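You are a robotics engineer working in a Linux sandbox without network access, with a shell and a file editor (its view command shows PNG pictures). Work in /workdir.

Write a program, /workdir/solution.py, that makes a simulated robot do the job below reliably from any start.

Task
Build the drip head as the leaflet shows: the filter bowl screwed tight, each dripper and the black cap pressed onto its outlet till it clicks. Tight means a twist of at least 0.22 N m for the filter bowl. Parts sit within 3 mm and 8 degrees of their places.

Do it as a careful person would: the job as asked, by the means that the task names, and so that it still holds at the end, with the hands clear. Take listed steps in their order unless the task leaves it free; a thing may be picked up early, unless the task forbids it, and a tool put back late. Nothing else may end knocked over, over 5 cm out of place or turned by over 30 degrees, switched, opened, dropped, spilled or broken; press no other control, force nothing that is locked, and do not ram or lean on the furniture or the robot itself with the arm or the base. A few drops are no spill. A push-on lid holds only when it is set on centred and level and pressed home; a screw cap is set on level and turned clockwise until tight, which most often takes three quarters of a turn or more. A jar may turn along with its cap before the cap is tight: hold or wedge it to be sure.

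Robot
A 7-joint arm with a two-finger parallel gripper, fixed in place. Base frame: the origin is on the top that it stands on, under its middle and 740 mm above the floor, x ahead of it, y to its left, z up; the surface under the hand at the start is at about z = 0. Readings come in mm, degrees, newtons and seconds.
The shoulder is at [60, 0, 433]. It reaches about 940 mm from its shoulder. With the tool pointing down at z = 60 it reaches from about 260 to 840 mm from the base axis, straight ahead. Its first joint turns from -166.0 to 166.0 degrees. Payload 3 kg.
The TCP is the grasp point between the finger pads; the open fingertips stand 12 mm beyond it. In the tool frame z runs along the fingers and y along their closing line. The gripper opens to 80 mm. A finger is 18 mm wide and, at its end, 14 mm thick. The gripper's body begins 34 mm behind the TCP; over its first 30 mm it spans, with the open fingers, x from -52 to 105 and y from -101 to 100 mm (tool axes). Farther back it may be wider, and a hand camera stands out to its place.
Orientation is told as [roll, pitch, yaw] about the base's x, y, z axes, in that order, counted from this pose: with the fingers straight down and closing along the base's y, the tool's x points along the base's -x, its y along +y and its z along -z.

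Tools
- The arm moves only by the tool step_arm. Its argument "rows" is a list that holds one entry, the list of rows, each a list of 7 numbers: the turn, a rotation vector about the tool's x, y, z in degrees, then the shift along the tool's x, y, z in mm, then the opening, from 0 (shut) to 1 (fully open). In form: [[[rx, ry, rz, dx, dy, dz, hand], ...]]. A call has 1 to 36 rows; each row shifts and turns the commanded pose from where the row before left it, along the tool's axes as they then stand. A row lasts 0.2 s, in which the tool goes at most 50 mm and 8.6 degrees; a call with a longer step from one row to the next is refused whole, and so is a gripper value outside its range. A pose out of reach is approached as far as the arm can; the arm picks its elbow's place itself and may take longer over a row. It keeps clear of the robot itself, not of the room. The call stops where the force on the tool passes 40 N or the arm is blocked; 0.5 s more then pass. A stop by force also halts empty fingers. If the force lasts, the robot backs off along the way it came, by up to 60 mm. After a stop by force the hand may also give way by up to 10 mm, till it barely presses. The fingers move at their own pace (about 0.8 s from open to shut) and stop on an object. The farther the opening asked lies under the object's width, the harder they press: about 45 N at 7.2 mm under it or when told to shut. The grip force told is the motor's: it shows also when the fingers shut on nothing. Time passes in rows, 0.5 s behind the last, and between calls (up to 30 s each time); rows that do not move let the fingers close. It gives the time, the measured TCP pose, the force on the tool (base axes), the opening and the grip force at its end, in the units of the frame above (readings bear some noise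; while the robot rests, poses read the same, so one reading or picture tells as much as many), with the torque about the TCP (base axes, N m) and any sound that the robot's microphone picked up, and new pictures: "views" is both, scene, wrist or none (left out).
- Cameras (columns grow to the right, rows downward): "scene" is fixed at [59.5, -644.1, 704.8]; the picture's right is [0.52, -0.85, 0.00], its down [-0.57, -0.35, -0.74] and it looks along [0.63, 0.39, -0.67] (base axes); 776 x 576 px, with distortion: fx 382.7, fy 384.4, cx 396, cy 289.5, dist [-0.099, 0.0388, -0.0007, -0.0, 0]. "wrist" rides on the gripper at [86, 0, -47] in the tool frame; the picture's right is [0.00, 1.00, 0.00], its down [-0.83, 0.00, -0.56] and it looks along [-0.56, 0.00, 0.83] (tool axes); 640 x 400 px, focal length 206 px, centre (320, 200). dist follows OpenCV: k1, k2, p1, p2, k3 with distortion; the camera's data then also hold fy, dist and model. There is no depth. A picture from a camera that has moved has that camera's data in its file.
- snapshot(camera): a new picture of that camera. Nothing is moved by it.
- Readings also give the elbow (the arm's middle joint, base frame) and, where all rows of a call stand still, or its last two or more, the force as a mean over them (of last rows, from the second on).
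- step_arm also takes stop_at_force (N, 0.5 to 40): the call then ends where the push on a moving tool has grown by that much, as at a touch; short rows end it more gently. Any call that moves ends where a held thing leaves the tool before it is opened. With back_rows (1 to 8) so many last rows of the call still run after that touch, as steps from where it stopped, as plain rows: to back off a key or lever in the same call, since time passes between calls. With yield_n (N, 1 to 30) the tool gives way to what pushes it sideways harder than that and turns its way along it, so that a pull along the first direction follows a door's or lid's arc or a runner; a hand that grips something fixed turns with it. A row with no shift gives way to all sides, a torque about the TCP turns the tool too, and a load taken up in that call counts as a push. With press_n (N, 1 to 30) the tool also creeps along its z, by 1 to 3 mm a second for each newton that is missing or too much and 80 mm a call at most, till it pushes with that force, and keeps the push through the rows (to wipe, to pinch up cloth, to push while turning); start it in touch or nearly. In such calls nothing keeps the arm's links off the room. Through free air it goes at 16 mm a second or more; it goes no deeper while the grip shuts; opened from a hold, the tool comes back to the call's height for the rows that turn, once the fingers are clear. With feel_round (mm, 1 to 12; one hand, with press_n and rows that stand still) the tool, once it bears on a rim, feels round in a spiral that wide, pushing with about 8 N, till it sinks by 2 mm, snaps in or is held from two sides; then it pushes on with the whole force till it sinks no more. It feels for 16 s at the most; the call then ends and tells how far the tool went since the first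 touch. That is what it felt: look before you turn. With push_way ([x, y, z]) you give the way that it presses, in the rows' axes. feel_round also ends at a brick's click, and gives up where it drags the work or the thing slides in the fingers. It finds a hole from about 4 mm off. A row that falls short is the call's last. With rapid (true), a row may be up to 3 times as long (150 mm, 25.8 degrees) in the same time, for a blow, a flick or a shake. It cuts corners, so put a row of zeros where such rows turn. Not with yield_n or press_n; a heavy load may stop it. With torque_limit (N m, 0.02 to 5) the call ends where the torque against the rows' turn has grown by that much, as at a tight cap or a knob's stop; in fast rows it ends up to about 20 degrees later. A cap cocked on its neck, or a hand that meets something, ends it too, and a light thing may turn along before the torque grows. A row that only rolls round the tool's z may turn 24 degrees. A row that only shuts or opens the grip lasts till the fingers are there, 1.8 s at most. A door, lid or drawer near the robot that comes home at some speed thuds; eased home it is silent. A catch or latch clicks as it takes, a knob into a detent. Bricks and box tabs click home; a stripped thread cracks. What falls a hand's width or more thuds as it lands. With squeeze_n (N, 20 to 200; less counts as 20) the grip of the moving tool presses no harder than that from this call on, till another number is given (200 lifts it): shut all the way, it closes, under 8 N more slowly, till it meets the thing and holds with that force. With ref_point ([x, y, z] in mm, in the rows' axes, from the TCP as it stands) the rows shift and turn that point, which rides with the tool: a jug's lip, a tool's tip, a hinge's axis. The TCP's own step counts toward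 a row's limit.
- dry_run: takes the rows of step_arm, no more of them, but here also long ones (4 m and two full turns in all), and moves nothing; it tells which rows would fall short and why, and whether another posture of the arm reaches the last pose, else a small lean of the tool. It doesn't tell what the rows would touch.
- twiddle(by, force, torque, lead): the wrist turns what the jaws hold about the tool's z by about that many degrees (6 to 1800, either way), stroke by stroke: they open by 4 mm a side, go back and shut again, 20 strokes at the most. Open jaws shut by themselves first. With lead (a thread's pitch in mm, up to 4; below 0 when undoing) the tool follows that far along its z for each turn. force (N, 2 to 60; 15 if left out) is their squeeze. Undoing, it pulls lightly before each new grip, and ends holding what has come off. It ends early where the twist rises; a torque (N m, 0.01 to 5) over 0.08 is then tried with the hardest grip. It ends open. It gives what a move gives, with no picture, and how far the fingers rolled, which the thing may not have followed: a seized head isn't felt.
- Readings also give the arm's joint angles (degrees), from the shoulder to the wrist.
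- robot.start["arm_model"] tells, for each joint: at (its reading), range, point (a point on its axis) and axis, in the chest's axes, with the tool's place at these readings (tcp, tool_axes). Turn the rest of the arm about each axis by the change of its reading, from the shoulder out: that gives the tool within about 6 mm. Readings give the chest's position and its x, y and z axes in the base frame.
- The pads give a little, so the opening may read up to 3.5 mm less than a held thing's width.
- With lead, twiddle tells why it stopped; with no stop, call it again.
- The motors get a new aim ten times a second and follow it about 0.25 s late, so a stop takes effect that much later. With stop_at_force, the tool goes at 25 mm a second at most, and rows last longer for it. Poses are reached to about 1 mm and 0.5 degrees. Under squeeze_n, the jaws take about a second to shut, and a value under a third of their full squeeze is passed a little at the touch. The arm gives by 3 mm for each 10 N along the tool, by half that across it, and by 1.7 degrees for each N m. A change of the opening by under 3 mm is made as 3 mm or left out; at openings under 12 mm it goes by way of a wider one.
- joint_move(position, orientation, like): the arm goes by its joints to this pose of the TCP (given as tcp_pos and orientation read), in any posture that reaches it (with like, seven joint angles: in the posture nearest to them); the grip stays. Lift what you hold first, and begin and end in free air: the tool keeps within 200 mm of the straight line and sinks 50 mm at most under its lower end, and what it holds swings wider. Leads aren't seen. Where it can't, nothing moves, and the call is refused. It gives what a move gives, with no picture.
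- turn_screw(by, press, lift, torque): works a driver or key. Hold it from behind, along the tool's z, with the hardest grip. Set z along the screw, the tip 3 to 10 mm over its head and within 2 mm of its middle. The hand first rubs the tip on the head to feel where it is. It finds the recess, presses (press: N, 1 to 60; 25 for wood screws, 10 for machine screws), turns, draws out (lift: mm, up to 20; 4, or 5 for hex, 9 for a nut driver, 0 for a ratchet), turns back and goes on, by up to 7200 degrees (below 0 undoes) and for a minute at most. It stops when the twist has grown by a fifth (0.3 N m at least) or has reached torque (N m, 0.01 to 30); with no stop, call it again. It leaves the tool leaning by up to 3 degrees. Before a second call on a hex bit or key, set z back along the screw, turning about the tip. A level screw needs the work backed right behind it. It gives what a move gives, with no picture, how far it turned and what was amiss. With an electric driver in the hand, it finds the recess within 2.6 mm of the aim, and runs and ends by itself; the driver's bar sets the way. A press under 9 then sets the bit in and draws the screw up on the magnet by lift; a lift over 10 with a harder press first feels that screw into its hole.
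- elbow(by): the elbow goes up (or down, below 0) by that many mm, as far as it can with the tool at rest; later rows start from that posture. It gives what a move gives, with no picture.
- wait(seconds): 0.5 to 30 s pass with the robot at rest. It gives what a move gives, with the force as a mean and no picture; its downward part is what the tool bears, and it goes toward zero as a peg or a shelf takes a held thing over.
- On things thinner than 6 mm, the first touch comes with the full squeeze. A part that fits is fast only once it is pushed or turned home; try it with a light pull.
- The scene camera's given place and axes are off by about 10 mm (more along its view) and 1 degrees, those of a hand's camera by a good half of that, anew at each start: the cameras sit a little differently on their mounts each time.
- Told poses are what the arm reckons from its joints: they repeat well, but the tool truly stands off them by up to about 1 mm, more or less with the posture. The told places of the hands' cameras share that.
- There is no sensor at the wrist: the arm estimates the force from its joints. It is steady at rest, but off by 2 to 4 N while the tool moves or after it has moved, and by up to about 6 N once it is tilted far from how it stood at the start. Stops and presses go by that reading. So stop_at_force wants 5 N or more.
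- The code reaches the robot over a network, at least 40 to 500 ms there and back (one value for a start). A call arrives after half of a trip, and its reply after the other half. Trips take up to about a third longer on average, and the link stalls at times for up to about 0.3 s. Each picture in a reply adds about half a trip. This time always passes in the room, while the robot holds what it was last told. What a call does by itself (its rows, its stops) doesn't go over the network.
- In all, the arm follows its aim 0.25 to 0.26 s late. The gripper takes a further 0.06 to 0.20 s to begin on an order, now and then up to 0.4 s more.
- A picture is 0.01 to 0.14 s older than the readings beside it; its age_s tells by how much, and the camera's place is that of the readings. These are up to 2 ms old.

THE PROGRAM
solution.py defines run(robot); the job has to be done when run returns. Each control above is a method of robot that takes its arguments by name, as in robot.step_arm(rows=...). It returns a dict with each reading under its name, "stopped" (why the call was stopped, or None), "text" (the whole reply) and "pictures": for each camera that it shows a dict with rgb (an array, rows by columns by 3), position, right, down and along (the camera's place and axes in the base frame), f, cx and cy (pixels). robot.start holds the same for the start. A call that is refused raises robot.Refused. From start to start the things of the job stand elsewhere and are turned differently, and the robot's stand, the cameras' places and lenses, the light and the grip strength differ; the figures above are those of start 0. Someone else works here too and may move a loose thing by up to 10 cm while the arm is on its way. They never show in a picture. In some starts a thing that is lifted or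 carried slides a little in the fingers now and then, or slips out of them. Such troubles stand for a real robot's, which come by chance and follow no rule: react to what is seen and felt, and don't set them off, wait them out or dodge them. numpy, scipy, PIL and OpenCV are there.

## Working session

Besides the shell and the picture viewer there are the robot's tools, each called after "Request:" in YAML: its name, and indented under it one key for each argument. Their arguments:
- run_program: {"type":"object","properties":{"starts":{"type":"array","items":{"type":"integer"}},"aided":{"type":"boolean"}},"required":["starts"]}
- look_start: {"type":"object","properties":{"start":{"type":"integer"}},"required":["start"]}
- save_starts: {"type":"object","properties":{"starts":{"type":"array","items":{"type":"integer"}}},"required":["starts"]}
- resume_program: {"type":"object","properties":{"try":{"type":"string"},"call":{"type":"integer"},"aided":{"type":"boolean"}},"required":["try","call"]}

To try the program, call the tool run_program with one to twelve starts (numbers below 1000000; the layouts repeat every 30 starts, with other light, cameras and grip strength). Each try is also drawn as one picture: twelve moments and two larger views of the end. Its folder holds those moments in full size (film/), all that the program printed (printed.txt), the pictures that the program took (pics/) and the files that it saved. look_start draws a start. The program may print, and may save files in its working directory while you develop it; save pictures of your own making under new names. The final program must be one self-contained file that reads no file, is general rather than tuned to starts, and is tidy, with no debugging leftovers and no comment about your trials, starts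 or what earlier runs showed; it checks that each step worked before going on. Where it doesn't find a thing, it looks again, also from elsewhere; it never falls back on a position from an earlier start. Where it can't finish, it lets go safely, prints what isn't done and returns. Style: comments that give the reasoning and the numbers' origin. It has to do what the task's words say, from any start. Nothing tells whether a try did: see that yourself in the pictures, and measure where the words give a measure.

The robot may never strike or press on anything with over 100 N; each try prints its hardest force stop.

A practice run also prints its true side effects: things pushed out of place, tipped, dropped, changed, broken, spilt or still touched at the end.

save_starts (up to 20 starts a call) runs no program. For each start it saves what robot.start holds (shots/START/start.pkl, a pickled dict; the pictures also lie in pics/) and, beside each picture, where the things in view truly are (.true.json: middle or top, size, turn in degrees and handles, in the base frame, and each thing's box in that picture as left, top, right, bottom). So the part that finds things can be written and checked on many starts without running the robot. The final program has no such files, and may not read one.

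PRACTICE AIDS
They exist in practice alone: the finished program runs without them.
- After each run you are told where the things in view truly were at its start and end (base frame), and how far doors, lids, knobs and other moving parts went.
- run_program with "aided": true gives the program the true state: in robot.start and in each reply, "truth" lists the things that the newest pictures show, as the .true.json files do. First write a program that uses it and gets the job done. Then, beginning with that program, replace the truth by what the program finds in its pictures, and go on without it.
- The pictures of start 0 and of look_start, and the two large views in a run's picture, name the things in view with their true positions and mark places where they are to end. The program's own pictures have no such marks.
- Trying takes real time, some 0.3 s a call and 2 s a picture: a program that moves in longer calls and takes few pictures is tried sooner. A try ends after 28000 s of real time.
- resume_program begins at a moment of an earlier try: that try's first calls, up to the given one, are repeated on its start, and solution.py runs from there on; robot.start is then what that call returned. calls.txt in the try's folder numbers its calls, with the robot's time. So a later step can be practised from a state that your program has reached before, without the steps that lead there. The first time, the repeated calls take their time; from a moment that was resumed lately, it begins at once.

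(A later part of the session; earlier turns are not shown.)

```bash
cd /workdir && cat src/a_head.py src/b_vision.py
```

```text
"""Builds the drip head shown on its leaflet, with the hand camera as the only eye.

1. Find the manifold from above, and calibrate the hand camera on it from several sides.
2. Read from the leaflet which colour goes on which outlet.
3. Fit gasket, screen, bowl and the six outlet parts in the leaflet's order. A part that lies on its
   side is first stood up on a free spot: taken with the hand tilted one way, set down tilted the other.

Every grasp, set-down and path is chosen among many candidates by checking a model of the whole arm
against a model of the bench. Lengths are in mm, angles in degrees, forces in N. The sizes of the
things were measured by fitting their outlines in calibrated pictures, those of the hand by touch.
"""
import copy
import itertools
from contextlib import suppress
from dataclasses import dataclass

import cv2
import numpy as np
from scipy import ndimage, optimize
from scipy.spatial.transform import Rotation

UP = np.array([0.0, 0.0, 1.0])

# The manifold in its own frame: origin on the bench under the neck, x along the outlets, y to the leaflet.
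PLATE = ((-65, -35, 0), (295, 35, 6))
BAR = ((0, -15, 0), (286, 15, 36))
INLET = ((-62, -9, 6), (-30, 9, 31))
BOLTS = [(x, y) for x in (-55, 285) for y in (-25, 25)]
DECK = 36.0                                     # top of the bar and of the shoulder round the neck
SHOULDER_R = 31.0
NECK_R, NECK_BORE, NECK_TOP = 22.0, 16.6, 49.5
PITCH = 3.0                                     # of the neck's thread
PEG_R, PEG_TOP = 8.4, 48.0
OUTLETS = 75.0 + 38.0 * np.arange(6)
BARB_R, BARB_TOP = 3.4, 47.3
SIGN_BOARD = ((135, 308, 0), (900, 350, 405))   # stands on the same bench, behind the leaflets
LABEL_Y, LABEL_Z, LABEL_HALF = -25.7, 6.5, 8.0

# A leaflet is a sheet that leans back on a card stand.
SHEET_HALF, SHEET_LENGTH, SHEET_LEAN, STAND_DEPTH = 210.0, 304.0, 30.0, 193.0

# A part is a stack of cylinders (radius, from, to), counted from the face that meets the manifold.
DRIPPER = ((10.0, 0.0, 20.0), (2.9, 20.0, 29.0))
SHAPES = {
    "gasket": ((28.0, 0.0, 4.0),),
    "screen": ((13.0, 0.0, 62.0),),
    "bowl": ((27.8, 0.0, 24.0), (25.0, 24.0, 66.0), (22.5, 66.0, 70.0)),
    "black": ((10.0, 0.0, 20.0),),
    "blue": DRIPPER, "red": DRIPPER, "yellow": DRIPPER, "green": DRIPPER,
}
KIT = {"bowl": 1, "gasket": 1, "blue": 1, "green": 1, "red": 2, "yellow": 1, "screen": 1, "black": 1}
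GASKET_BORE, SCREEN_BORE = 23.0, 9.0
SEAM = 12.6                                     # a dark line runs round the cap this far from its foot
REST_TOP = 10.0                                 # the gasket waits on two wooden rails this high,
RAILS = [((-35, y - 4, 0), (35, y + 4, REST_TOP - 1)) for y in (-18, 18)] + [((-5, -14, 0), (5, 14, 5))]

# Hue (middle, half width) and least saturation, which is that of a flat face in the lamp's glare.
COLOURS = {
    "red": (0, 14, 0.27), "gasket": (19, 11, 0.46), "yellow": (55, 15, 0.34),
    "green": (125, 35, 0.24), "bowl": (182, 20, 0.28), "blue": (224, 18, 0.40),
}
WOOD, WOOD_HUE = (1.16, 1.02, 0.82), 35.0       # the bench's red, green and blue when the paper is white

# The hand camera's nominal place and axes (right, down, along) in the tool frame.
CAMERA_PLACE = np.array([86.3, 0.0, -46.7])
CAMERA_AXES = np.array([[0, 1, 0], [-0.827, 0, -0.5622], [-0.5622, 0, 0.827]]).T
FINGERTIP = 12.5


class Trouble(Exception):
    """A step did not work out; the caller looks again and tries anew."""


# ---------------------------------------------------------------------------------------------- geometry

def unit(v):
    return v / (np.linalg.norm(v, axis=-1, keepdims=True) + 1e-12)


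def wrap(angle):
    return (angle + 180.0) % 360.0 - 180.0


def heading(angle):
    a = np.radians(angle)
    return np.stack([np.cos(a), np.sin(a), np.zeros_like(a)], axis=-1)


def bearing(v):
    return np.degrees(np.arctan2(v[..., 1], v[..., 0]))


def grid(*ranges):
    return np.array(list(itertools.product(*ranges)), float).reshape(-1, len(ranges))


def tool_axes(pose):
    """Axes of poses [x, y, z, yaw, tilt]. The camera looks towards `yaw`; `tilt` turns the hand about
    the fingers' closing line, and above 0 it raises the camera and leans the wrist towards `yaw`."""
    pose = np.asarray(pose, float)
    ahead, tilt = heading(pose[..., 3]), np.radians(pose[..., 4])[..., None]
    x = -ahead * np.cos(tilt) + UP * np.sin(tilt)
    z = -ahead * np.sin(tilt) - UP * np.cos(tilt)
    return np.stack([x, np.cross(z, x), z], axis=-1)


def pose_of(tcp, axes):
    return np.array([*tcp, wrap(bearing(axes[:, 1]) - 90), np.degrees(np.arcsin(axes[2, 0]))])


def pose_change(start, goal):
    change = goal - start
    change[..., 3] = wrap(change[..., 3])
    return change


def raised(pose, by):
    return pose + np.array([0, 0, by, 0, 0])


class Frame:
    """A level frame on the bench."""

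    def __init__(self, x, y, yaw, z=0.0):
        self.origin, self.yaw = np.array([x, y, z], float), float(yaw)
        self.axes = np.column_stack([heading(self.yaw), heading(self.yaw + 90.0), UP])

    def to_base(self, points):
        return np.asarray(points, float) @ self.axes.T + self.origin

    def to_local(self, points):
        return (points - self.origin) @ self.axes


@dataclass(eq=False)
class Part:
    kind: str
    foot: np.ndarray        # middle of the face that meets the manifold
    axis: np.ndarray        # points up once the part is fitted
    match: float = 1.0      # how well the picture agreed with the shape, 0 to 1
    clarity: float = 0.0    # how well that picture could tell, 0 to 1
    askew: bool = False     # it has fallen onto or against something

    @property
    def shape(self):
        return SHAPES[self.kind]

    @property
    def middle(self):
        return self.foot + self.axis * self.grip_length / 2

    @property
    def grip_length(self):
        """Length of the thick stretch, without a dripper's nozzle."""
        return max(top for radius, _, top in self.shape if radius > 5)

    @property
    def upright(self):
        return self.axis[2] > 0.95

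    def flipped(self):
        return Part(self.kind, self.foot + self.axis * self.grip_length, -self.axis, self.match, self.clarity)

    def rims(self, count=20):
        """Points round both ends of each cylinder."""
        ring = circle(self.axis, count)
        return [np.vstack([self.foot + self.axis * h + ring * radius for h in ends])
                for radius, *ends in self.shape]


def circle(axis, count):
    first = unit(np.cross(axis, [0.6, 0.64, 0.48]))
    a = np.arange(count)[:, None] * 2 * np.pi / count
    return np.cos(a) * first + np.sin(a) * np.cross(axis, first)


def box_corners(low, high):
    return grid(*zip(low, high))


def finger_blocks(gap):
    """Corners of each finger's tip and of its slanting shank, in the tool frame."""
    tip = box_corners((-9, 0, -9), (9, 14, FINGERTIP))
    shank = np.vstack([grid((-9, 9), (4, 16), (-9,)), grid((-10.5, 10.5), (0, 27), (-42,))])
    return [(block + [0, gap / 2, 0]) * [1, side, 1] for side in (-1, 1) for block in (tip, shank)]


def sheet_points(leaflet, across, up):
    """Points of a leaflet's face. Its frame has x along the sheet's foot and y to the back."""
    lean = np.radians(SHEET_LEAN)
    across, up = np.broadcast_arrays(np.asarray(across, float), np.asarray(up, float))
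    return leaflet.to_base(np.stack([across, up * np.sin(lean), 2 + up * np.cos(lean)], axis=-1))


# ------------------------------------------------------------------------------------------------ vision

def ramp(value, middle, width):
    return np.clip((value - middle) / width + 0.5, 0, 1)


class Lens:
    """What is learnt about the hand camera: the errors of its mount and of its told height, and its colour cast."""

    def __init__(self):
        self.mount = np.zeros(6)    # turn (degrees) and shift, in the camera's axes
        self.level = 0.0            # the bench's z as the arm reckons it; all heights count from there
        self.gains = np.ones(3)


class View:
    """One picture of the hand camera, with the colour maps made from it."""

    def __init__(self, picture, gap, lens):
        told = np.column_stack([picture["right"], picture["down"], picture["along"]])
        self.told_axes = Rotation.from_matrix(told).as_matrix()
        self.told_place = np.array(picture["position"], float)
        self.tool_axes = self.told_axes @ CAMERA_AXES.T
        self.focal = picture["f"]
        self.centre = np.array([picture["cx"], picture["cy"]]) - 0.5
        self.raw, self.gap, self.lens = picture["rgb"], gap, lens
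        self.size = self.raw.shape[:2]
        self.develop()

    def develop(self):
        """Applies what is known about the lens by now."""
        self.set_mount(self.lens.mount)
        self.rgb = cv2.GaussianBlur(self.raw.astype(np.float32), (0, 0), 0.7) * np.float32(self.lens.gains)
        self.hue, _, self.value = cv2.split(cv2.cvtColor(self.rgb, cv2.COLOR_RGB2HSV))
        self.chroma = self.value - self.rgb.min(axis=2)
        self.saturation = self.chroma / (self.value + 6)    # the 6 keeps grain in the dark from counting
        self.light = self.rgb.mean(axis=2)
        self.warmth = self.rgb[..., 0] - self.rgb[..., 2]
        self.maps = {}

    def set_mount(self, mount):
        self.axes = self.told_axes @ Rotation.from_rotvec(mount[:3], degrees=True).as_matrix()
        nominal = self.told_place - UP * self.lens.level
        self.place, self.tcp = nominal + self.told_axes @ mount[3:], nominal - self.tool_axes @ CAMERA_PLACE

    def project(self, points):
        local = (points - self.place) @ self.axes
        return local[..., :2] / np.maximum(local[..., 2:], 1.0) * self.focal + self.centre

    def at_height(self, pixel, z):
        """Where a pixel's ray meets the level z; None if it looks over the horizon."""
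        ray = self.axes @ np.append((np.asarray(pixel) - self.centre) / self.focal, 1.0)
        return self.place + ray * (z - self.place[2]) / ray[2] if ray[2] < -0.1 else None

    def sample(self, image, pixels, outside=0.0):
        return ndimage.map_coordinates(image, [pixels[..., 1], pixels[..., 0]], order=1, cval=outside)

    def paint(self, solids, grow=0):
        """Mask of convex solids, each given by its corners."""
        mask = np.zeros(self.size, np.uint8)
        for corners in solids:
            ahead = (corners - self.place) @ self.axes[:, 2] > 5
            if ahead.sum() > 2:
                hull = cv2.convexHull(np.int32(np.round(self.project(corners[ahead]) * 8)))
                cv2.fillConvexPoly(mask, hull, 1, shift=3)
        return cv2.dilate(mask, np.ones((2 * grow + 1,) * 2, np.uint8)) > 0

    def fingers(self, grow=4):
        """Mask of the fingers, and of the palm along the picture's lower edge."""
        mask = self.paint([block @ self.tool_axes.T + self.tcp for block in finger_blocks(self.gap)], grow)
        mask[-20:] = True
        return mask

    def likeness(self, kind):
        """How much each pixel looks like `kind`, 0 to 1."""
        if kind not in self.maps:
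            if kind in COLOURS:
                hue, width, least = COLOURS[kind]
                least = np.interp(abs(self.hue - WOOD_HUE), (6, 12), (0.6, least))     # or wood would pass
                like = ramp(-abs(wrap(self.hue - hue)), -width, 6) * ramp(self.saturation, least, 0.16)
            elif kind == "wood":
                like = (ramp(-abs(self.hue - WOOD_HUE), -16, 6) * ramp(self.saturation, 0.15, 0.08)
                        * ramp(-self.saturation, -0.58, 0.08))
            elif kind == "paper":
                like = ramp(-self.saturation, -0.13, 0.08) * ramp(self.light, 75, 60)
            else:
                # The sides of cap and screen mirror the wood's colour, but are darker or paler than it.
                wood = self.likeness("wood") + 1e-3
                shade, tint = (image * cv2.blur(wood, (131, 131)) / (cv2.blur(wood * image, (131, 131)) + 1e-6)
                               for image in (self.light, self.warmth / (self.value + 15)))
                if kind == "black":
                    like = np.maximum(ramp(-tint, -0.5, 0.2) * ramp(-shade, -1.1, 0.2), ramp(-shade, -0.45, 0.14))
                else:
                    like = np.maximum(ramp(-tint, -0.7, 0.2), ramp(-shade, -0.62, 0.16))
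                like *= ramp(-tint, -1.1, 0.2) * ramp(self.warmth / (self.value + 15), -0.24, 0.08)
            self.maps[kind] = like.astype(np.float32)
        return self.maps[kind]


def edge_line(start, end, count, outward):
    """An edge is rows of [point, tangent, a direction that leads out of the thing]."""
    start, end = np.array(start, float), np.array(end, float)
    points = np.linspace(start, end, count + 2)[1:-1]
    return np.hstack([points, np.tile([*unit(end - start), *outward], (count, 1))])


def edge_ring(centre, axis, radius, count):
    ring = circle(axis, count)
    return np.hstack([centre + ring * radius, np.cross(axis, ring), ring])


def cylinder_outline(foot, axis, cylinder, eye, count):
    """The edges of a cylinder that make its silhouette as seen from `eye`."""
    radius, low, high = cylinder
    edges = []
    for height, face in ((low, -axis), (high, axis)):
        rim = edge_ring(foot + axis * height, axis, radius, count)
        sight = eye - rim[:, :3]
        rim = rim[((sight * rim[:, 6:]).sum(axis=1) > 0) != (sight @ face > 0)]
        rim[:, 6:] += face
        edges.append(rim)
    across = eye - foot - axis * ((eye - foot) @ axis)
    cosine = radius / max(np.linalg.norm(across), 1e-6)
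    if cosine < 1:
        for side in (-1, 1):
            normal = unit(across) * cosine + side * np.cross(axis, unit(across)) * np.sqrt(1 - cosine ** 2)
            line = foot + normal * radius
            edges.append(edge_line(line + axis * low, line + axis * high, count // 3, normal))
    return np.vstack(edges)


def find_edges(view, image, edges, reach, least, hidden):
    """Seeks each edge point across its edge, up to `reach` pixels, where `image` falls going outward.
    Returns which were found, their normals in the picture and the pixels where they were found."""
    pixels = view.project(edges[:, :3])
    tangent = view.project(edges[:, :3] + 0.1 * edges[:, 3:6]) - pixels
    outward = view.project(edges[:, :3] + 0.1 * edges[:, 6:]) - pixels
    normal = unit(tangent[:, ::-1] * [1, -1])
    normal *= np.sign((normal * outward).sum(axis=1))[:, None]
    steps = np.arange(-reach - 1, reach + 1.01, 0.25)
    profile = view.sample(image, pixels[:, None] + normal[:, None] * steps[:, None], np.nan)
    fall, steps = np.nan_to_num(profile[:, :-8] - profile[:, 8:]), steps[4:-4]
    best = np.argmax(fall * np.exp(-0.5 * (steps / reach) ** 2), axis=1)
    peak = fall[np.arange(len(best)), best]
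    weight = np.maximum(fall - 0.6 * peak[:, None], 0) * (abs(steps - steps[best][:, None]) < 2.1)
    targets = pixels + normal * ((weight * steps).sum(axis=1) / (weight.sum(axis=1) + 1e-9))[:, None]
    found = (peak > least) & (best > 0) & (best < len(steps) - 1)
    found &= (view.sample(hidden.astype(np.float32), pixels, 1.0) < 0.5)
    return found, normal, targets


def settle(values, misfit, prior, spread, scale):
    """One robust Gauss-Newton round: `misfit(values)` gives pixels, of which `scale` still count as good."""
    errors = misfit(values)
    slopes = np.column_stack([(misfit(values + 1e-3 * e) - errors) / 1e-3 for e in np.eye(len(values))])
    stiffness = np.diag(1.0 / np.square(spread))
    step = np.zeros(len(values))
    for _ in range(8):
        weight = 1 / (1 + ((errors + slopes @ step) / scale) ** 2)
        step = -np.linalg.solve(slopes.T @ (slopes * weight[:, None]) + stiffness,
                                slopes.T @ (weight * errors) + stiffness @ (values - prior))
    return values + step, errors + slopes @ step


def moved_edges(edges, frame):
    return np.hstack([frame.to_base(edges[:, :3]), edges[:, 3:6] @ frame.axes.T, edges[:, 6:] @ frame.axes.T])


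def manifold_edges(view, frame, rough):
    """The manifold's edges that the camera can see, in its own frame, each with the map that shows it."""
    eye = frame.to_local(view.place)
    (x0, y0, _), (x1, y1, top) = PLATE
    plate = []
    for start, end, outward in (((x0, y0), (x1, y0), (0, -1, 0)), ((x0, y1), (x1, y1), (0, 1, 0)),
                                ((x0, y0), (x0, y1), (-1, 0, 0)), ((x1, y0), (x1, y1), (1, 0, 0))):
        z = 0 if (eye - [*start, 0]) @ outward > 0 else top     # the near side shows its foot
        plate.append(edge_line((*start, z), (*end, z), 24 if outward[1] else 10, outward))
    brass = [cylinder_outline(np.array([x, 0, 0]), UP, (BARB_R, DECK, BARB_TOP), eye, 10) for x in OUTLETS]
    groups = [(np.vstack(plate), -view.warmth), (np.vstack(brass), view.warmth)]
    if not rough:
        bright = [edge_ring(UP * PEG_TOP, UP, PEG_R, 20)]
        for x, angle in itertools.product(OUTLETS, range(0, 360, 90)):
            out, along = heading(angle) * LABEL_HALF, heading(angle + 90) * LABEL_HALF
            middle = np.array([x, LABEL_Y, LABEL_Z]) + out
            bright.append(edge_line(middle - along, middle + along, 3, unit(out)))
        groups += [(np.vstack(bright), view.light), (edge_ring(UP * NECK_TOP, UP, NECK_BORE, 28), -view.light)]
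    for edges, image in groups:
        x, y, z = np.moveaxis(edges[:, None, :3] + unit(eye - edges[:, :3])[:, None]
                              * np.arange(3.0, 70.0, 3.0)[:, None], -1, 0)
        covered = (abs(y) < BAR[1][1]) & (x > INLET[0][0]) & (x < BAR[1][0]) & (z < DECK - 1)
        covered |= (np.hypot(x, y) < SHOULDER_R) & (z < DECK) | (np.hypot(x, y) < NECK_R) & (z < NECK_TOP - 3)
        yield edges[~covered.any(axis=1)], image


def fit_manifold(views, frame, reaches, calibrate, hidden=None):
    """Fits the manifold's place to the views and, with `calibrate`, the camera's errors along with it.
    Returns the frame and the number of edge points that agree with it to a pixel."""
    lens = views[0].lens
    values = np.array([*frame.origin[:2], frame.yaw, frame.origin[2], *lens.mount])
    if calibrate:   # the spreads are the stated errors of the mount and of the arm's reckoning
        prior, spread = np.array([*values[:3], -lens.level, *np.zeros(6)]), [50, 50, 10, 1, 0.6, 0.6, 0.6, 8, 8, 8]
    else:
        prior, spread = values.copy(), [20, 20, 2, 0.3, *[1e-4] * 6]
    for reach in reaches:
        matches = []
        for view in views:
            view.set_mount(values[4:])
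            mask = view.fingers() if hidden is None else view.fingers() | hidden
            for edges, image in manifold_edges(view, Frame(*values[:4]), rough=reach > 5):
                found, normal, target = find_edges(view, image, moved_edges(edges, Frame(*values[:4])),
                                                   reach, 7, mask)
                matches.append((view, edges[found, :3], normal[found], target[found]))

        def misfit(trial):
            for each in views:
                each.set_mount(trial[4:])
            place = Frame(*trial[:4])
            return np.concatenate([((seen.project(place.to_base(points)) - pixels) * normals).sum(axis=1)
                                   for seen, points, normals, pixels in matches])

        values, errors = settle(values, misfit, prior, spread, 0.25 * reach)
    if calibrate:
        lens.mount, lens.level, values[3] = values[4:], lens.level + values[3], 0.0
    for view in views:
        view.set_mount(lens.mount)
    return Frame(*values[:4]), int((abs(errors) < 1).sum())


def grey_strips(view):
    """Middles and headings of the three likeliest grey strips of the plate's size that have wood round them.
    A side without wood only lowers the score: the leaflet may stand right behind the plate."""
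    cell, cells = 4.0, 280
    steps = (np.arange(cells) - cells / 2) * cell
    across, along = np.meshgrid(steps, steps)
    pixels = view.project(np.dstack([along + view.place[0], across + view.place[1], 0 * along + 12]))
    grey = ramp(-view.warmth / (view.value + 6), -0.08, 0.1) * (view.saturation < 0.35) * ~view.fingers(15)
    maps, votes = [view.sample(np.float32(image), pixels) for image in (grey, view.likeness("wood"))], []
    for angle in np.arange(0.0, 180.0, 2.0):
        turn = cv2.getRotationMatrix2D((cells / 2, cells / 2), -angle, 1.0)
        strip, wood = (cv2.warpAffine(image, turn, (cells, cells)) for image in maps)
        strip, flank, end = cv2.blur(strip, (15, 89)), cv2.blur(wood, (3, 89)) + 0.3, cv2.blur(wood, (15, 3))
        score = (strip ** 2 * np.roll(flank, 12, axis=1) * np.roll(flank, -12, axis=1)
                 * (1 + np.roll(end, 49, axis=0) + np.roll(end, -49, axis=0)))
        for row, column in np.argwhere((score == cv2.dilate(score, np.ones((41, 21)))) & (score > 0.2)):
            middle = view.place * [1, 1, 0] + heading(angle) * steps[row] + heading(angle + 90) * steps[column]
            votes.append((score[row, column], middle, angle))
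    strips = []
    for _, middle, angle in sorted(votes, key=lambda vote: -vote[0]):
        if len(strips) < 3 and all(np.linalg.norm(middle - other) > 50 for other, _ in strips):
            strips.append((middle, angle))
    return strips


def find_manifold(view):
    """The grey strip that has the manifold's edges. Things at its ends blur its length, so the edges
    are fitted from several shifts and both ways round. Returns as fit_manifold."""
    frames = [Frame(*(middle - heading(yaw) * ((PLATE[0][0] + PLATE[1][0]) / 2 + shift))[:2], yaw)
              for middle, angle in grey_strips(view) for yaw in (angle, angle + 180) for shift in range(-45, 46, 15)]
    fits = [fit_manifold([view], frame, (6, 4, 3, 2), False) for frame in frames]
    return max(fits, key=lambda fit: fit[1], default=(None, 0))


def sheet_edges():
    """The foot and the two sides of a sheet, in its leaflet's frame."""
    level = Frame(0, 0, 0)
    left, right, top_left, top_right = sheet_points(level, [-SHEET_HALF, SHEET_HALF] * 2,
                                                    [0, 0, SHEET_LENGTH, SHEET_LENGTH])
    return np.vstack([edge_line(left, right, 24, unit(left - top_left)),
                      edge_line(left, top_left, 12, (-1, 0, 0)), edge_line(right, top_right, 12, (1, 0, 0))])


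def find_leaflets(views, manifold):
    """The leaflets that stand in the row behind the manifold; its own, the nearest, comes first."""
    edges = sheet_edges()
    inner, outer = edges[:, :3] - 5 * edges[:, 6:], edges[:, :3] + 7 * edges[:, 6:]
    places = grid(np.arange(-150, 850, 10), np.arange(30, 220, 7), (0,))
    votes = []
    for turn in np.arange(-27.0, 28.0, 3.0):
        axes = Frame(0, 0, manifold.yaw + turn).axes
        origins = manifold.to_base(places)[:, None]
        steps = []
        for view in views:
            paper = np.where(view.fingers(), np.nan, view.likeness("paper") * view.light)
            paper = np.pad(paper, 1, constant_values=np.nan)
            sides = np.int32([view.project(origins + points @ axes.T) + 1.5 for points in (inner, outer)])
            sides = np.clip(sides, 0, np.array(paper.shape[::-1]) - 1)
            within, beyond = paper[sides[..., 1], sides[..., 0]]
            steps.append(np.clip(np.nan_to_num(within - beyond) / 60, -0.3, 1))
        score = np.max(steps, axis=0).mean(axis=1) * 0.5 + np.mean(steps, axis=(0, 2)) * 0.5
        votes += [(score[i], origins[i, 0], manifold.yaw + turn) for i in np.flatnonzero(score > 0.3)]
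    leaflets = []
    for _, origin, yaw in sorted(votes, key=lambda vote: -vote[0]):
        if all(np.linalg.norm(origin - other.origin) > 1.8 * SHEET_HALF for other in leaflets):
            leaflets.append(fit_leaflet(views, Frame(*origin[:2], yaw), (5, 4, 3, 2))[0])
    centre = manifold.to_base([OUTLETS[1], 0, 0])
    return sorted(leaflets, key=lambda leaflet: np.linalg.norm(leaflet.origin - centre))


def fit_leaflet(views, leaflet, reaches):
    """Returns the leaflet's refined frame and the number of edge points that agree with it."""
    edges = sheet_edges()
    values = prior = np.array([*leaflet.origin[:2], leaflet.yaw])
    for reach in reaches:
        matches = [(view, *find_edges(view, view.likeness("paper") * view.light, moved_edges(edges, Frame(*values)),
                                      reach, 15, view.fingers())) for view in views]

        def misfit(trial):
            points = Frame(*trial).to_base(edges[:, :3])
            return np.concatenate([((view.project(points) - target) * normal).sum(axis=1)[found]
                                   for view, found, normal, target in matches])

        values, errors = settle(values, misfit, prior, [30, 30, 5], 0.3 * reach)
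    return Frame(*values), int((abs(errors) < 1.5).sum())


def grey_gains(view):
    """Rough colour gains from an overview. Its less warm part is mostly floor, paper and metal, and thus neutral."""
    lit = view.rgb[view.light > 40] / view.lens.gains + 1
    tints = lit / lit.mean(axis=1, keepdims=True)
    warmth = tints[:, 0] - tints[:, 2]
    return np.clip(1 / np.median(tints[warmth <= np.quantile(warmth, 0.6)], axis=0), 0.8, 1.25)


def paper_gains(view, leaflet):
    """Colour gains that make the blank paper of the first panel and the last two neutral."""
    spots = np.vstack([grid(range(-190, -110, 10), range(155, 185, 10)), grid(range(20, 190, 10), range(20, 50, 10))])
    pixels = view.project(sheet_points(leaflet, *spots.T))
    pixels = pixels[view.sample(view.fingers().astype(np.float32), pixels, 1.0) < 0.5]
    paper = np.median([view.sample(np.float32(view.raw[..., c]), pixels) for c in range(3)], axis=1)
    return np.clip(paper.mean() / paper, 0.8, 1.25)


def read_leaflet(view, leaflet):
    """The kinds for the outlets 1 to 6, or None. Panels 5 and 6, the left half of the lower row, each show
    three parts over their outlets, from left to right; a part is drawn about 12 mm wide there."""
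    across, up = np.meshgrid(np.arange(-200.0, 0.0, 0.5), np.arange(56.0, 100.0, 0.5))
    pixels = view.project(sheet_points(leaflet, across, up))
    if view.sample(view.fingers().astype(np.float32), pixels, 1.0).max() > 0.5:
        return None
    red, green, blue = (view.sample(view.rgb[..., c], pixels) for c in range(3))
    darkest = np.minimum(np.minimum(red, green), blue)
    ink = darkest < 0.5 * np.percentile(darkest, 80, axis=0)
    ink = ndimage.binary_opening(ndimage.binary_closing(ink, iterations=2), np.ones((11, 11)))
    labels, count = ndimage.label(ink)
    order = []
    for label in sorted(range(1, count + 1), key=lambda i: across[labels == i].mean()):
        colour = np.float32([np.median(channel[labels == label]) for channel in (red, green, blue)])
        hue, saturation, _ = cv2.cvtColor(colour[None, None], cv2.COLOR_RGB2HSV)[0, 0]
        tinted = min(("red", "yellow", "green", "blue"), key=lambda kind: abs(wrap(hue - COLOURS[kind][0])))
        order.append(tinted if saturation > 0.3 else "black")
    return order if len(order) == len(OUTLETS) else None
```

```bash
cd /workdir && cat src/c_parts.py src/f_arm.py
```

```text
def resting(kind, place, axis, floor=0.0):
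    """The part with its middle over `place` and its lowest point on `floor`."""
    part = Part(kind, np.zeros(3), np.asarray(axis, float))
    lowest = min(h * axis[2] - radius * np.hypot(*axis[:2]) for radius, *ends in part.shape for h in ends)
    part.foot = np.array([*(place[:2] - part.middle[:2]), floor - lowest])
    return part


def lying_axis(kind, angle):
    """The bowl lies on its collar and on its closed end, which is 3 degrees lower."""
    return unit(heading(angle) - UP * (0.052 if kind == "bowl" else 0.0))


def stances(kind, place, step):
    """The ways in which a part can rest at a place."""
    if kind == "gasket":
        return [resting(kind, place, UP, REST_TOP), resting(kind, place, UP)]
    turns = np.arange(0.0, 180.0 if len(SHAPES[kind]) == 1 else 360.0, step)
    axes = [UP, -UP] if kind == "bowl" else [UP]
    return [resting(kind, place, axis) for axis in axes + [lying_axis(kind, angle) for angle in turns]]


def silhouette(view, part, border):
    """The part's mask in a patch of the picture, a rim round it, and the patch's top left pixel."""
    outlines = [view.project(points) for points in part.rims()]
    corner = np.floor(np.vstack(outlines).min(axis=0)).astype(int) - border
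    size = np.minimum(np.ceil(np.vstack(outlines).max(axis=0)).astype(int) + border - corner, 500)
    fine = np.zeros(size[::-1] * 3, np.uint8)

    def fill(outline, value):
        cv2.fillConvexPoly(fine, cv2.convexHull(np.int32((outline - corner) * 3 + 1.5)), value)

    for outline in outlines:
        fill(outline, 255)
    if part.kind == "gasket":
        fill(view.project(part.middle + circle(part.axis, 24) * (GASKET_BORE - 0.5)), 0)
    mask = cv2.resize(fine, tuple(size), interpolation=cv2.INTER_AREA).astype(np.float32) / 255
    disc = cv2.getStructuringElement(cv2.MORPH_ELLIPSE, (2 * border - 1,) * 2)
    return mask, cv2.dilate(mask, disc) - mask, corner


def patch(image, corner, size, outside=0.0):
    return cv2.warpAffine(image, np.float32([[1, 0, -corner[0]], [0, 1, -corner[1]]]), tuple(size[::-1]),
                          flags=cv2.INTER_NEAREST, borderValue=outside)


def pixels_per_mm(view, point):
    return view.focal / max((point - view.place) @ view.axes[:, 2], 30.0)


def agreement(view, part, like, known):
    """Overlap over union of the silhouette and the likeness where that is `known`, and the share known."""
    mask, rim, corner = silhouette(view, part, int(3 + 5 * pixels_per_mm(view, part.middle)))
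    like, known = patch(like, corner, mask.shape), patch(known, corner, mask.shape)
    overlap = (np.minimum(mask, like) * known).sum()
    union = (np.maximum(mask, like * (mask + rim)) * known).sum()
    return overlap / (union + 1e-6), (mask * known).sum() / (mask.sum() + 1e-6)


def outline_error(view, part, cover, known):
    """How far the outline seen lies off the part's, in mm. Unlike the overlap, this weighs a dripper's thin
    nozzle heavily. Blur shifts the whole outline by up to a pixel, which does not count."""
    scale = pixels_per_mm(view, part.middle)
    mask, rim, corner = silhouette(view, part, int(2 + 10 * scale))
    cover, counted = patch(cover, corner, mask.shape), patch(known, corner, mask.shape) * (mask + rim)
    mask, cover, counted = (cv2.resize(image, None, fx=3, fy=3) for image in (mask, cover, counted))
    outside, inside = (cv2.distanceTransform(np.uint8(side), cv2.DIST_L2, 3) / 3 for side in (mask < 0.5, mask >= 0.5))
    off = outside - np.minimum(inside, 1 + 2 * scale) - np.array([-1.0, -0.5, 0.0, 0.5])[:, None, None]
    error = ((cover - (off < 0)) * off * counted).sum(axis=(1, 2)).min() / 9 / scale ** 3
    return np.sqrt(error / (part.grip_length + 2 * part.shape[0][0]))


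def coverage(view, part):
    """How much of each pixel a coloured part covers, judged against its own tint as this view shows it."""
    tint = contrast(view, part) / (view.light + 6)
    mask, _, corner = silhouette(view, part, 2)
    weight = mask * patch(view.likeness(part.kind), corner, mask.shape) + 1e-6
    own = max(np.average(patch(tint, corner, mask.shape), weights=weight), 0.01)
    others = np.max([view.likeness(kind) for kind in COLOURS if kind != part.kind], axis=0)
    return ramp(tint / own, 0.45, 0.3) * (1 - cv2.dilate(cv2.erode(others, None), None, iterations=2))


def slide(view, part, evidence, radius):
    """Slides the part over the bench, up to `radius`, to where its silhouette gathers most evidence."""
    scale = pixels_per_mm(view, part.middle)
    mask, _, corner = silhouette(view, part, 2)
    reach = int(radius * scale) + 2
    gain = cv2.matchTemplate(patch(evidence, corner - reach, np.add(mask.shape, 2 * reach)), mask, cv2.TM_CCORR)
    near_best = gain >= gain.max() - 0.02 * abs(gain.max())
    row, column = np.unravel_index(np.argmax(gain), gain.shape)
    labels = ndimage.label(near_best)[0]
    shift = np.array(ndimage.center_of_mass(labels == labels[row, column]))[::-1] - reach
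    place = view.at_height(view.project(part.middle) + shift, part.middle[2])
    return part if place is None else Part(part.kind, part.foot + place - part.middle, part.axis)


def contrast(view, part):
    """A map that is linear in the colours, high on the part and zero on wood in any shade."""
    if part.kind == "black":
        return -view.light - view.warmth
    if part.kind == "screen":
        return -view.warmth
    mask, _, corner = silhouette(view, part, 2)
    weight = mask * patch(view.likeness(part.kind), corner, mask.shape)
    colour = (patch(view.rgb, corner, mask.shape) * weight[..., None]).sum(axis=(0, 1))
    wood = unit(np.array(WOOD))
    return view.rgb @ np.float32(unit(colour - wood * (colour @ wood)))


def part_edges(view, part):
    """The part's edges as the camera sees them, each with the map that shows it."""
    image = contrast(view, part)
    outlines = [cylinder_outline(part.foot, part.axis, cylinder, view.place, 36 if cylinder[0] > 5 else 12)
                for cylinder in part.shape]
    hulls = [cv2.convexHull(np.float32(view.project(points))) for points in part.rims()]
    for index, edges in enumerate(outlines):
        outer = [all(cv2.pointPolygonTest(hull, tuple(pixel), True) < -1 for hull in hulls[:index] + hulls[index + 1:])
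                 for pixel in view.project(edges[:, :3])]
        yield edges[outer], image
    if part.kind == "gasket":       # of its bore the near side shows the upper rim, the far side the lower
        rims = [edge_ring(part.foot + part.axis * h, part.axis, GASKET_BORE, 36) * np.repeat([1, 1, -1], 3)
                for h in (0.0, part.grip_length)]
        facing = ((view.place - rims[0][:, :3]) * rims[0][:, 6:]).sum(axis=1) > 0
        yield np.where(facing[:, None], *rims), image
    if part.kind == "screen" and part.upright:
        yield edge_ring(part.foot + part.axis * part.grip_length, part.axis, SCREEN_BORE, 36), -view.light


def refine(view, part, moved, spread, hidden, reaches=(3, 2, 1.5)):
    """Fits the part's edges; `moved(part, values)` displaces it, by about `spread` at most.
    Returns the part and the share of its edge points that agree."""
    values = np.zeros(len(spread))
    for reach in reaches:
        now = moved(part, values)
        matches = [(edges, *find_edges(view, image, edges, reach, 6, hidden)) for edges, image in part_edges(view, now)]
        points, found, normals, pixels = (np.concatenate(column) for column in zip(*matches))

        def misfit(trial):
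            then = moved(part, trial)
            turn = Rotation.from_rotvec(np.cross(now.axis, then.axis))
            placed = turn.apply(points[:, :3] - now.foot) + then.foot
            return ((view.project(placed) - pixels) * normals).sum(axis=1)[found]

        values, errors = settle(values, misfit, 0 * values, spread, 0.4 * reach)
    return moved(part, values), (abs(errors) < 1.2).sum() / len(found)


def shifted_on_bench(part, values):
    axis = Rotation.from_rotvec(UP * values[2], degrees=True).apply(part.axis)
    return Part(part.kind, part.middle + [*values[:2], 0] - axis * part.grip_length / 2, axis)


def cap_marks(view, cap):
    """The black cap is as long as it is wide, so its shading has to tell how it lies. Gives how uneven that
    is on the face and along the side, and whether the seam is nearer to the top than to the foot."""
    sight, spokes = unit(view.place - cap.middle), circle(cap.axis, 36)

    def shades(heights, radii):
        points = cap.foot + cap.axis * np.reshape(heights, (-1, 1, 1)) + spokes * np.reshape(radii, (-1, 1, 1))
        return np.log(view.sample(view.light, view.project(points)) + 15)

    side, face = shades(range(2, 19), 10), shades(20 * (cap.axis @ sight > 0), range(5, 9))
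    face = (face[:, :18] + face[:, 18:]) / 2        # the slope of a shadow cancels between opposite points
    shown = np.maximum([*(spokes @ sight - 0.35), 7 * (abs(cap.axis @ sight) - 0.35)], 1e-6)
    low, high = shades([20 - SEAM, SEAM], 10) @ shown[:-1]
    return np.average([*side.std(axis=0), face.std()], weights=shown), high < low


def fit_part(view, kind, place, backdrop, hidden):
    """The best stance of a part near `place`, or None. Pixels of the `backdrop`, the known things that may
    be before or behind the part, count only if they have the part's own colour."""
    like = view.likeness(kind)
    known = np.float32(~hidden & (~backdrop | (like > 0.5) & (kind in COLOURS)))
    evidence = (2 * like - 1) * known
    trials = [slide(view, part, evidence, 8 + part.grip_length / 3) for part in stances(kind, place, 15.0)]
    cover = coverage(view, trials[0]) if len(SHAPES[kind]) > 1 else None
    plain_view = trust_in(view, trials[0]) > 0.8 and agreement(view, trials[0], like, known)[1] > 0.995

    def fault(part):
        match = agreement(view, part, like, known)[0]
        if cover is not None:
            return outline_error(view, part, cover, known) / 4 - match
        uneven = cap_marks(view, part)[0] if kind == "black" and plain_view else 0.0
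        return 2 * uneven + 0.1 * (not part.upright) - match       # these lie only after a mishap

    trials = [refine(view, slide(view, part, evidence, 3), shifted_on_bench, [3, 3, 10], known < 0.5)[0]
              for part in sorted(trials, key=fault)[:3]]
    best = min(trials, key=fault)
    if kind == "black" and not best.upright and not cap_marks(view, best)[1]:
        best = best.flipped()
    best.match, share = agreement(view, best, like, known)
    best.clarity = trust_in(view, best)
    return best if share > 0.55 else None


def fit_askew(kind, place, views, knowns, solids):
    """A part in any stance near `place` and outside the solids, fitted to its silhouettes in several views."""
    half = Part(kind, place, UP).grip_length / 2

    def posed(values):
        axis = heading(values[3]) * np.cos(values[4]) + UP * np.sin(values[4])
        part = Part(kind, values[:3] - axis * half, axis, clarity=1.0, askew=True)
        part.match = np.mean([agreement(view, part, view.likeness(kind), known)[0]
                              for view, known in zip(views, knowns)])
        return part

    def fault(values):
        part = posed(values)
        points = part_spheres(part)[:, :3]
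        return -part.match - min(nearest(solids, points, most=0.0).min(), points[:, 2].min(), 0) / 100

    bounds = [(middle - 30, middle + 30) for middle in place[:2]] + [(0, 60 + 2 * half), (-200, 200), (-1.6, 1.6)]
    return posed(optimize.differential_evolution(fault, bounds, popsize=10, maxiter=60, polish=False, seed=0).x)


def round_the_neck(view, frame):
    """How well the view agrees with a gasket round the neck, at any height and cocked by up to 18 degrees."""
    like, free, best = view.likeness("gasket"), ~view.fingers(2), 0.0
    leans, mouth = [(0, 0), *grid((6, 12, 18), all_yaws(30))], frame.to_base(circle(UP, 16) * NECK_R + UP * NECK_TOP)
    for height, (tilt, way) in itertools.product(np.arange(DECK, NECK_TOP + 1, 2), leans):
        axis = unit(UP + heading(way) * np.tan(np.radians(tilt)))
        ring = Part("gasket", frame.to_base([0, 0, height]), axis)
        neck = np.vstack([ring.middle + circle(axis, 16) * NECK_R, mouth])
        best = max(best, agreement(view, ring, like, np.float32(free & ~view.paint([neck])))[0])
    return best


def seeds(view, kind, hidden):
    """Places on the bench where a patch of the kind's colour and of about its size is seen."""
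    sample = stances(kind, np.zeros(3), 360.0)[0]
    _, _, stats, centres = cv2.connectedComponentsWithStats(np.uint8((view.likeness(kind) > 0.5) & ~hidden))
    area = 700.0 if kind == "gasket" else 2 * sample.shape[0][0] * sample.grip_length
    for (*_, pixels), centre in zip(stats[1:], centres[1:]):
        place = view.at_height(centre, sample.middle[2]) if pixels > 15 else None
        if place is not None and 0.2 < pixels / pixels_per_mm(view, place) ** 2 / area < 5:
            yield place


def in_sight(view, part, hidden):
    return view.sample(np.float32(hidden), view.project(np.vstack(part.rims(8))), 1.0).mean() < 0.3


def trust_in(view, part):
    """How well a view can tell a part's stance, 0 to 1: best from close by and from steeply above."""
    sight = view.place - part.middle
    distance = np.linalg.norm(sight)
    return float(min(sight[2] / distance / 0.87, 1) ** 2 * min(220 / distance, 1))


def trust(part):
    return part.match * part.clarity


# ------------------------------------------------------------------------------------------------ motion

STILL = [0.0] * 6
GIVE = 0.3      # mm that the arm gives for each newton along the tool


class Arm:
    """Moves the tool through poses [x, y, z, yaw, tilt]. `pose` is the one that is read; `aim` is the one that is
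    commanded, from which rows count. Only short moves go by rows: in long ones the elbow would drift."""

    def __init__(self, robot):
        self.robot = robot
        self.opening, self.snaps, self.level = 80.0, 0, 0.0
        self.read(robot.start)
        self.aim_at(self.pose[:3], self.axes)

    def read(self, reply):
        self.reply, self.gap = reply, reply["finger_gap"]
        self.axes = Rotation.from_euler("xyz", reply["orientation"], degrees=True).as_matrix() * [-1, 1, -1]
        self.pose = pose_of(reply["tcp_pos"] - UP * self.level, self.axes)
        self.joints = np.array(reply["joint angles"], float)
        self.snaps += "snap" in reply["text"].partition("heard:")[2]
        if reply["stopped"]:
            self.aim_at(self.pose[:3], self.axes)

    def count_heights_from(self, level):
        self.pose, self.aim = (raised(pose, self.level - level) for pose in (self.pose, self.aim))
        self.level = level

    def aim_at(self, tcp, axes):
        self.aim, self.aim_axes = pose_of(tcp, axes), axes

    def rows(self, goal, step, axes=None):
        """Rows of at most `step` mm and 7 degrees. A mere shift does not right a hand that a stop has left askew."""
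        change = pose_change(self.aim, goal)
        if axes is None:
            axes = tool_axes(goal) if abs(change[3:]).max() > 1e-6 else self.aim_axes
        turn = Rotation.from_matrix(self.aim_axes.T @ axes).as_rotvec(degrees=True)
        count = int(max(np.linalg.norm(change[:3]) / step, np.linalg.norm(turn) / 7)) + 1
        between = self.aim_axes @ Rotation.from_rotvec(np.outer(range(count), turn / count), degrees=True).as_matrix()
        return [[*turn / count, *shift] for shift in change[:3] / count @ between]

    def run(self, rows, **options):
        """Tells whether something stopped the rows."""
        rows = [[float(value) for value in (*row, self.opening / 80)] for row in rows]
        for start in range(0, len(rows), 36):
            for row in rows[start:start + 36]:
                turn = Rotation.from_rotvec(row[:3], degrees=True).as_matrix()
                self.aim_at(self.aim[:3] + self.aim_axes @ row[3:6], self.aim_axes @ turn)
            self.read(self.robot.step_arm(rows=[rows[start:start + 36]], **options))
            if self.reply["stopped"]:
                return True
        return False

    def move(self, goal):
        """A move through free air; anything that cuts it short is trouble. The arm lags by 0.25 s."""
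        self.run(self.rows(goal, 40.0) + [STILL] * 2)
        self.check_arrival(goal[:3])

    def follow(self, route):
        for joints, tcp, axes in zip(route, *link_frames(route)[-1]):
            orientation = Rotation.from_matrix(axes * [-1, 1, -1]).as_euler("xyz", degrees=True)
            try:
                reply = self.robot.joint_move(position=(tcp + UP * self.level).tolist(),
                                              orientation=orientation.tolist(), like=joints.tolist())
                self.aim_at(tcp, axes)
                self.read(reply)
            except self.robot.Refused as refusal:
                self.robot.say("REFUSED", refusal, tcp.round(), orientation.round(), joints.round())
                self.run(self.rows(pose_of(tcp, axes), 20.0, axes) + [STILL] * 2)
            self.check_arrival(tcp)

    def check_arrival(self, tcp):
        if self.reply["stopped"] or np.linalg.norm(self.pose[:3] - tcp) > 10:
            raise Trouble(f"a move ended early: {self.reply['stopped']}")

    def over(self, by):
        """The pose straight above or below the tool."""
        return raised(self.aim, self.pose[2] - self.aim[2] + by)

    def lift(self, by, step=25.0):
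        """Tells whether something stopped it."""
        return self.run(self.rows(self.over(by), step) + [STILL])

    def feel(self, goal, force, step):
        """Moves slowly towards `goal`; tells whether something stopped it."""
        return self.run(self.rows(goal, step), stop_at_force=force)

    def push(self, height, force):
        """Pushes down till the TCP bears with `force` at or above `height`. The arm's give is the spring:
        unlike a force control, it does not lunge when the thing yields."""
        goal = raised(self.aim, height - force * GIVE - self.aim[2])
        self.run(self.rows(goal, 0.8) + [STILL] * 2, stop_at_force=force)

    def seek_hole(self):
        self.run([STILL] * 2, press_n=8.0, push_way=(-self.axes[2]).tolist(), feel_round=3.0)
        self.aim_at(self.pose[:3], self.axes)

    def screw(self, angle, step, torque):
        """Rolls clockwise along the bowl's thread, bearing on it with about 2 N; tells whether the twist ended it."""
        count = max(round(abs(angle) / step), 1)
        rows = [[0, 0, 0, 0, 0, 2 * GIVE]] + [[0, 0, angle / count, 0, 0, angle / count / 360 * PITCH]] * count
        return self.run(rows + [STILL], torque_limit=torque)

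    def grip(self, opening, **options):
        self.opening = float(np.clip(opening, 0, 80))
        self.run([STILL], **options)
```

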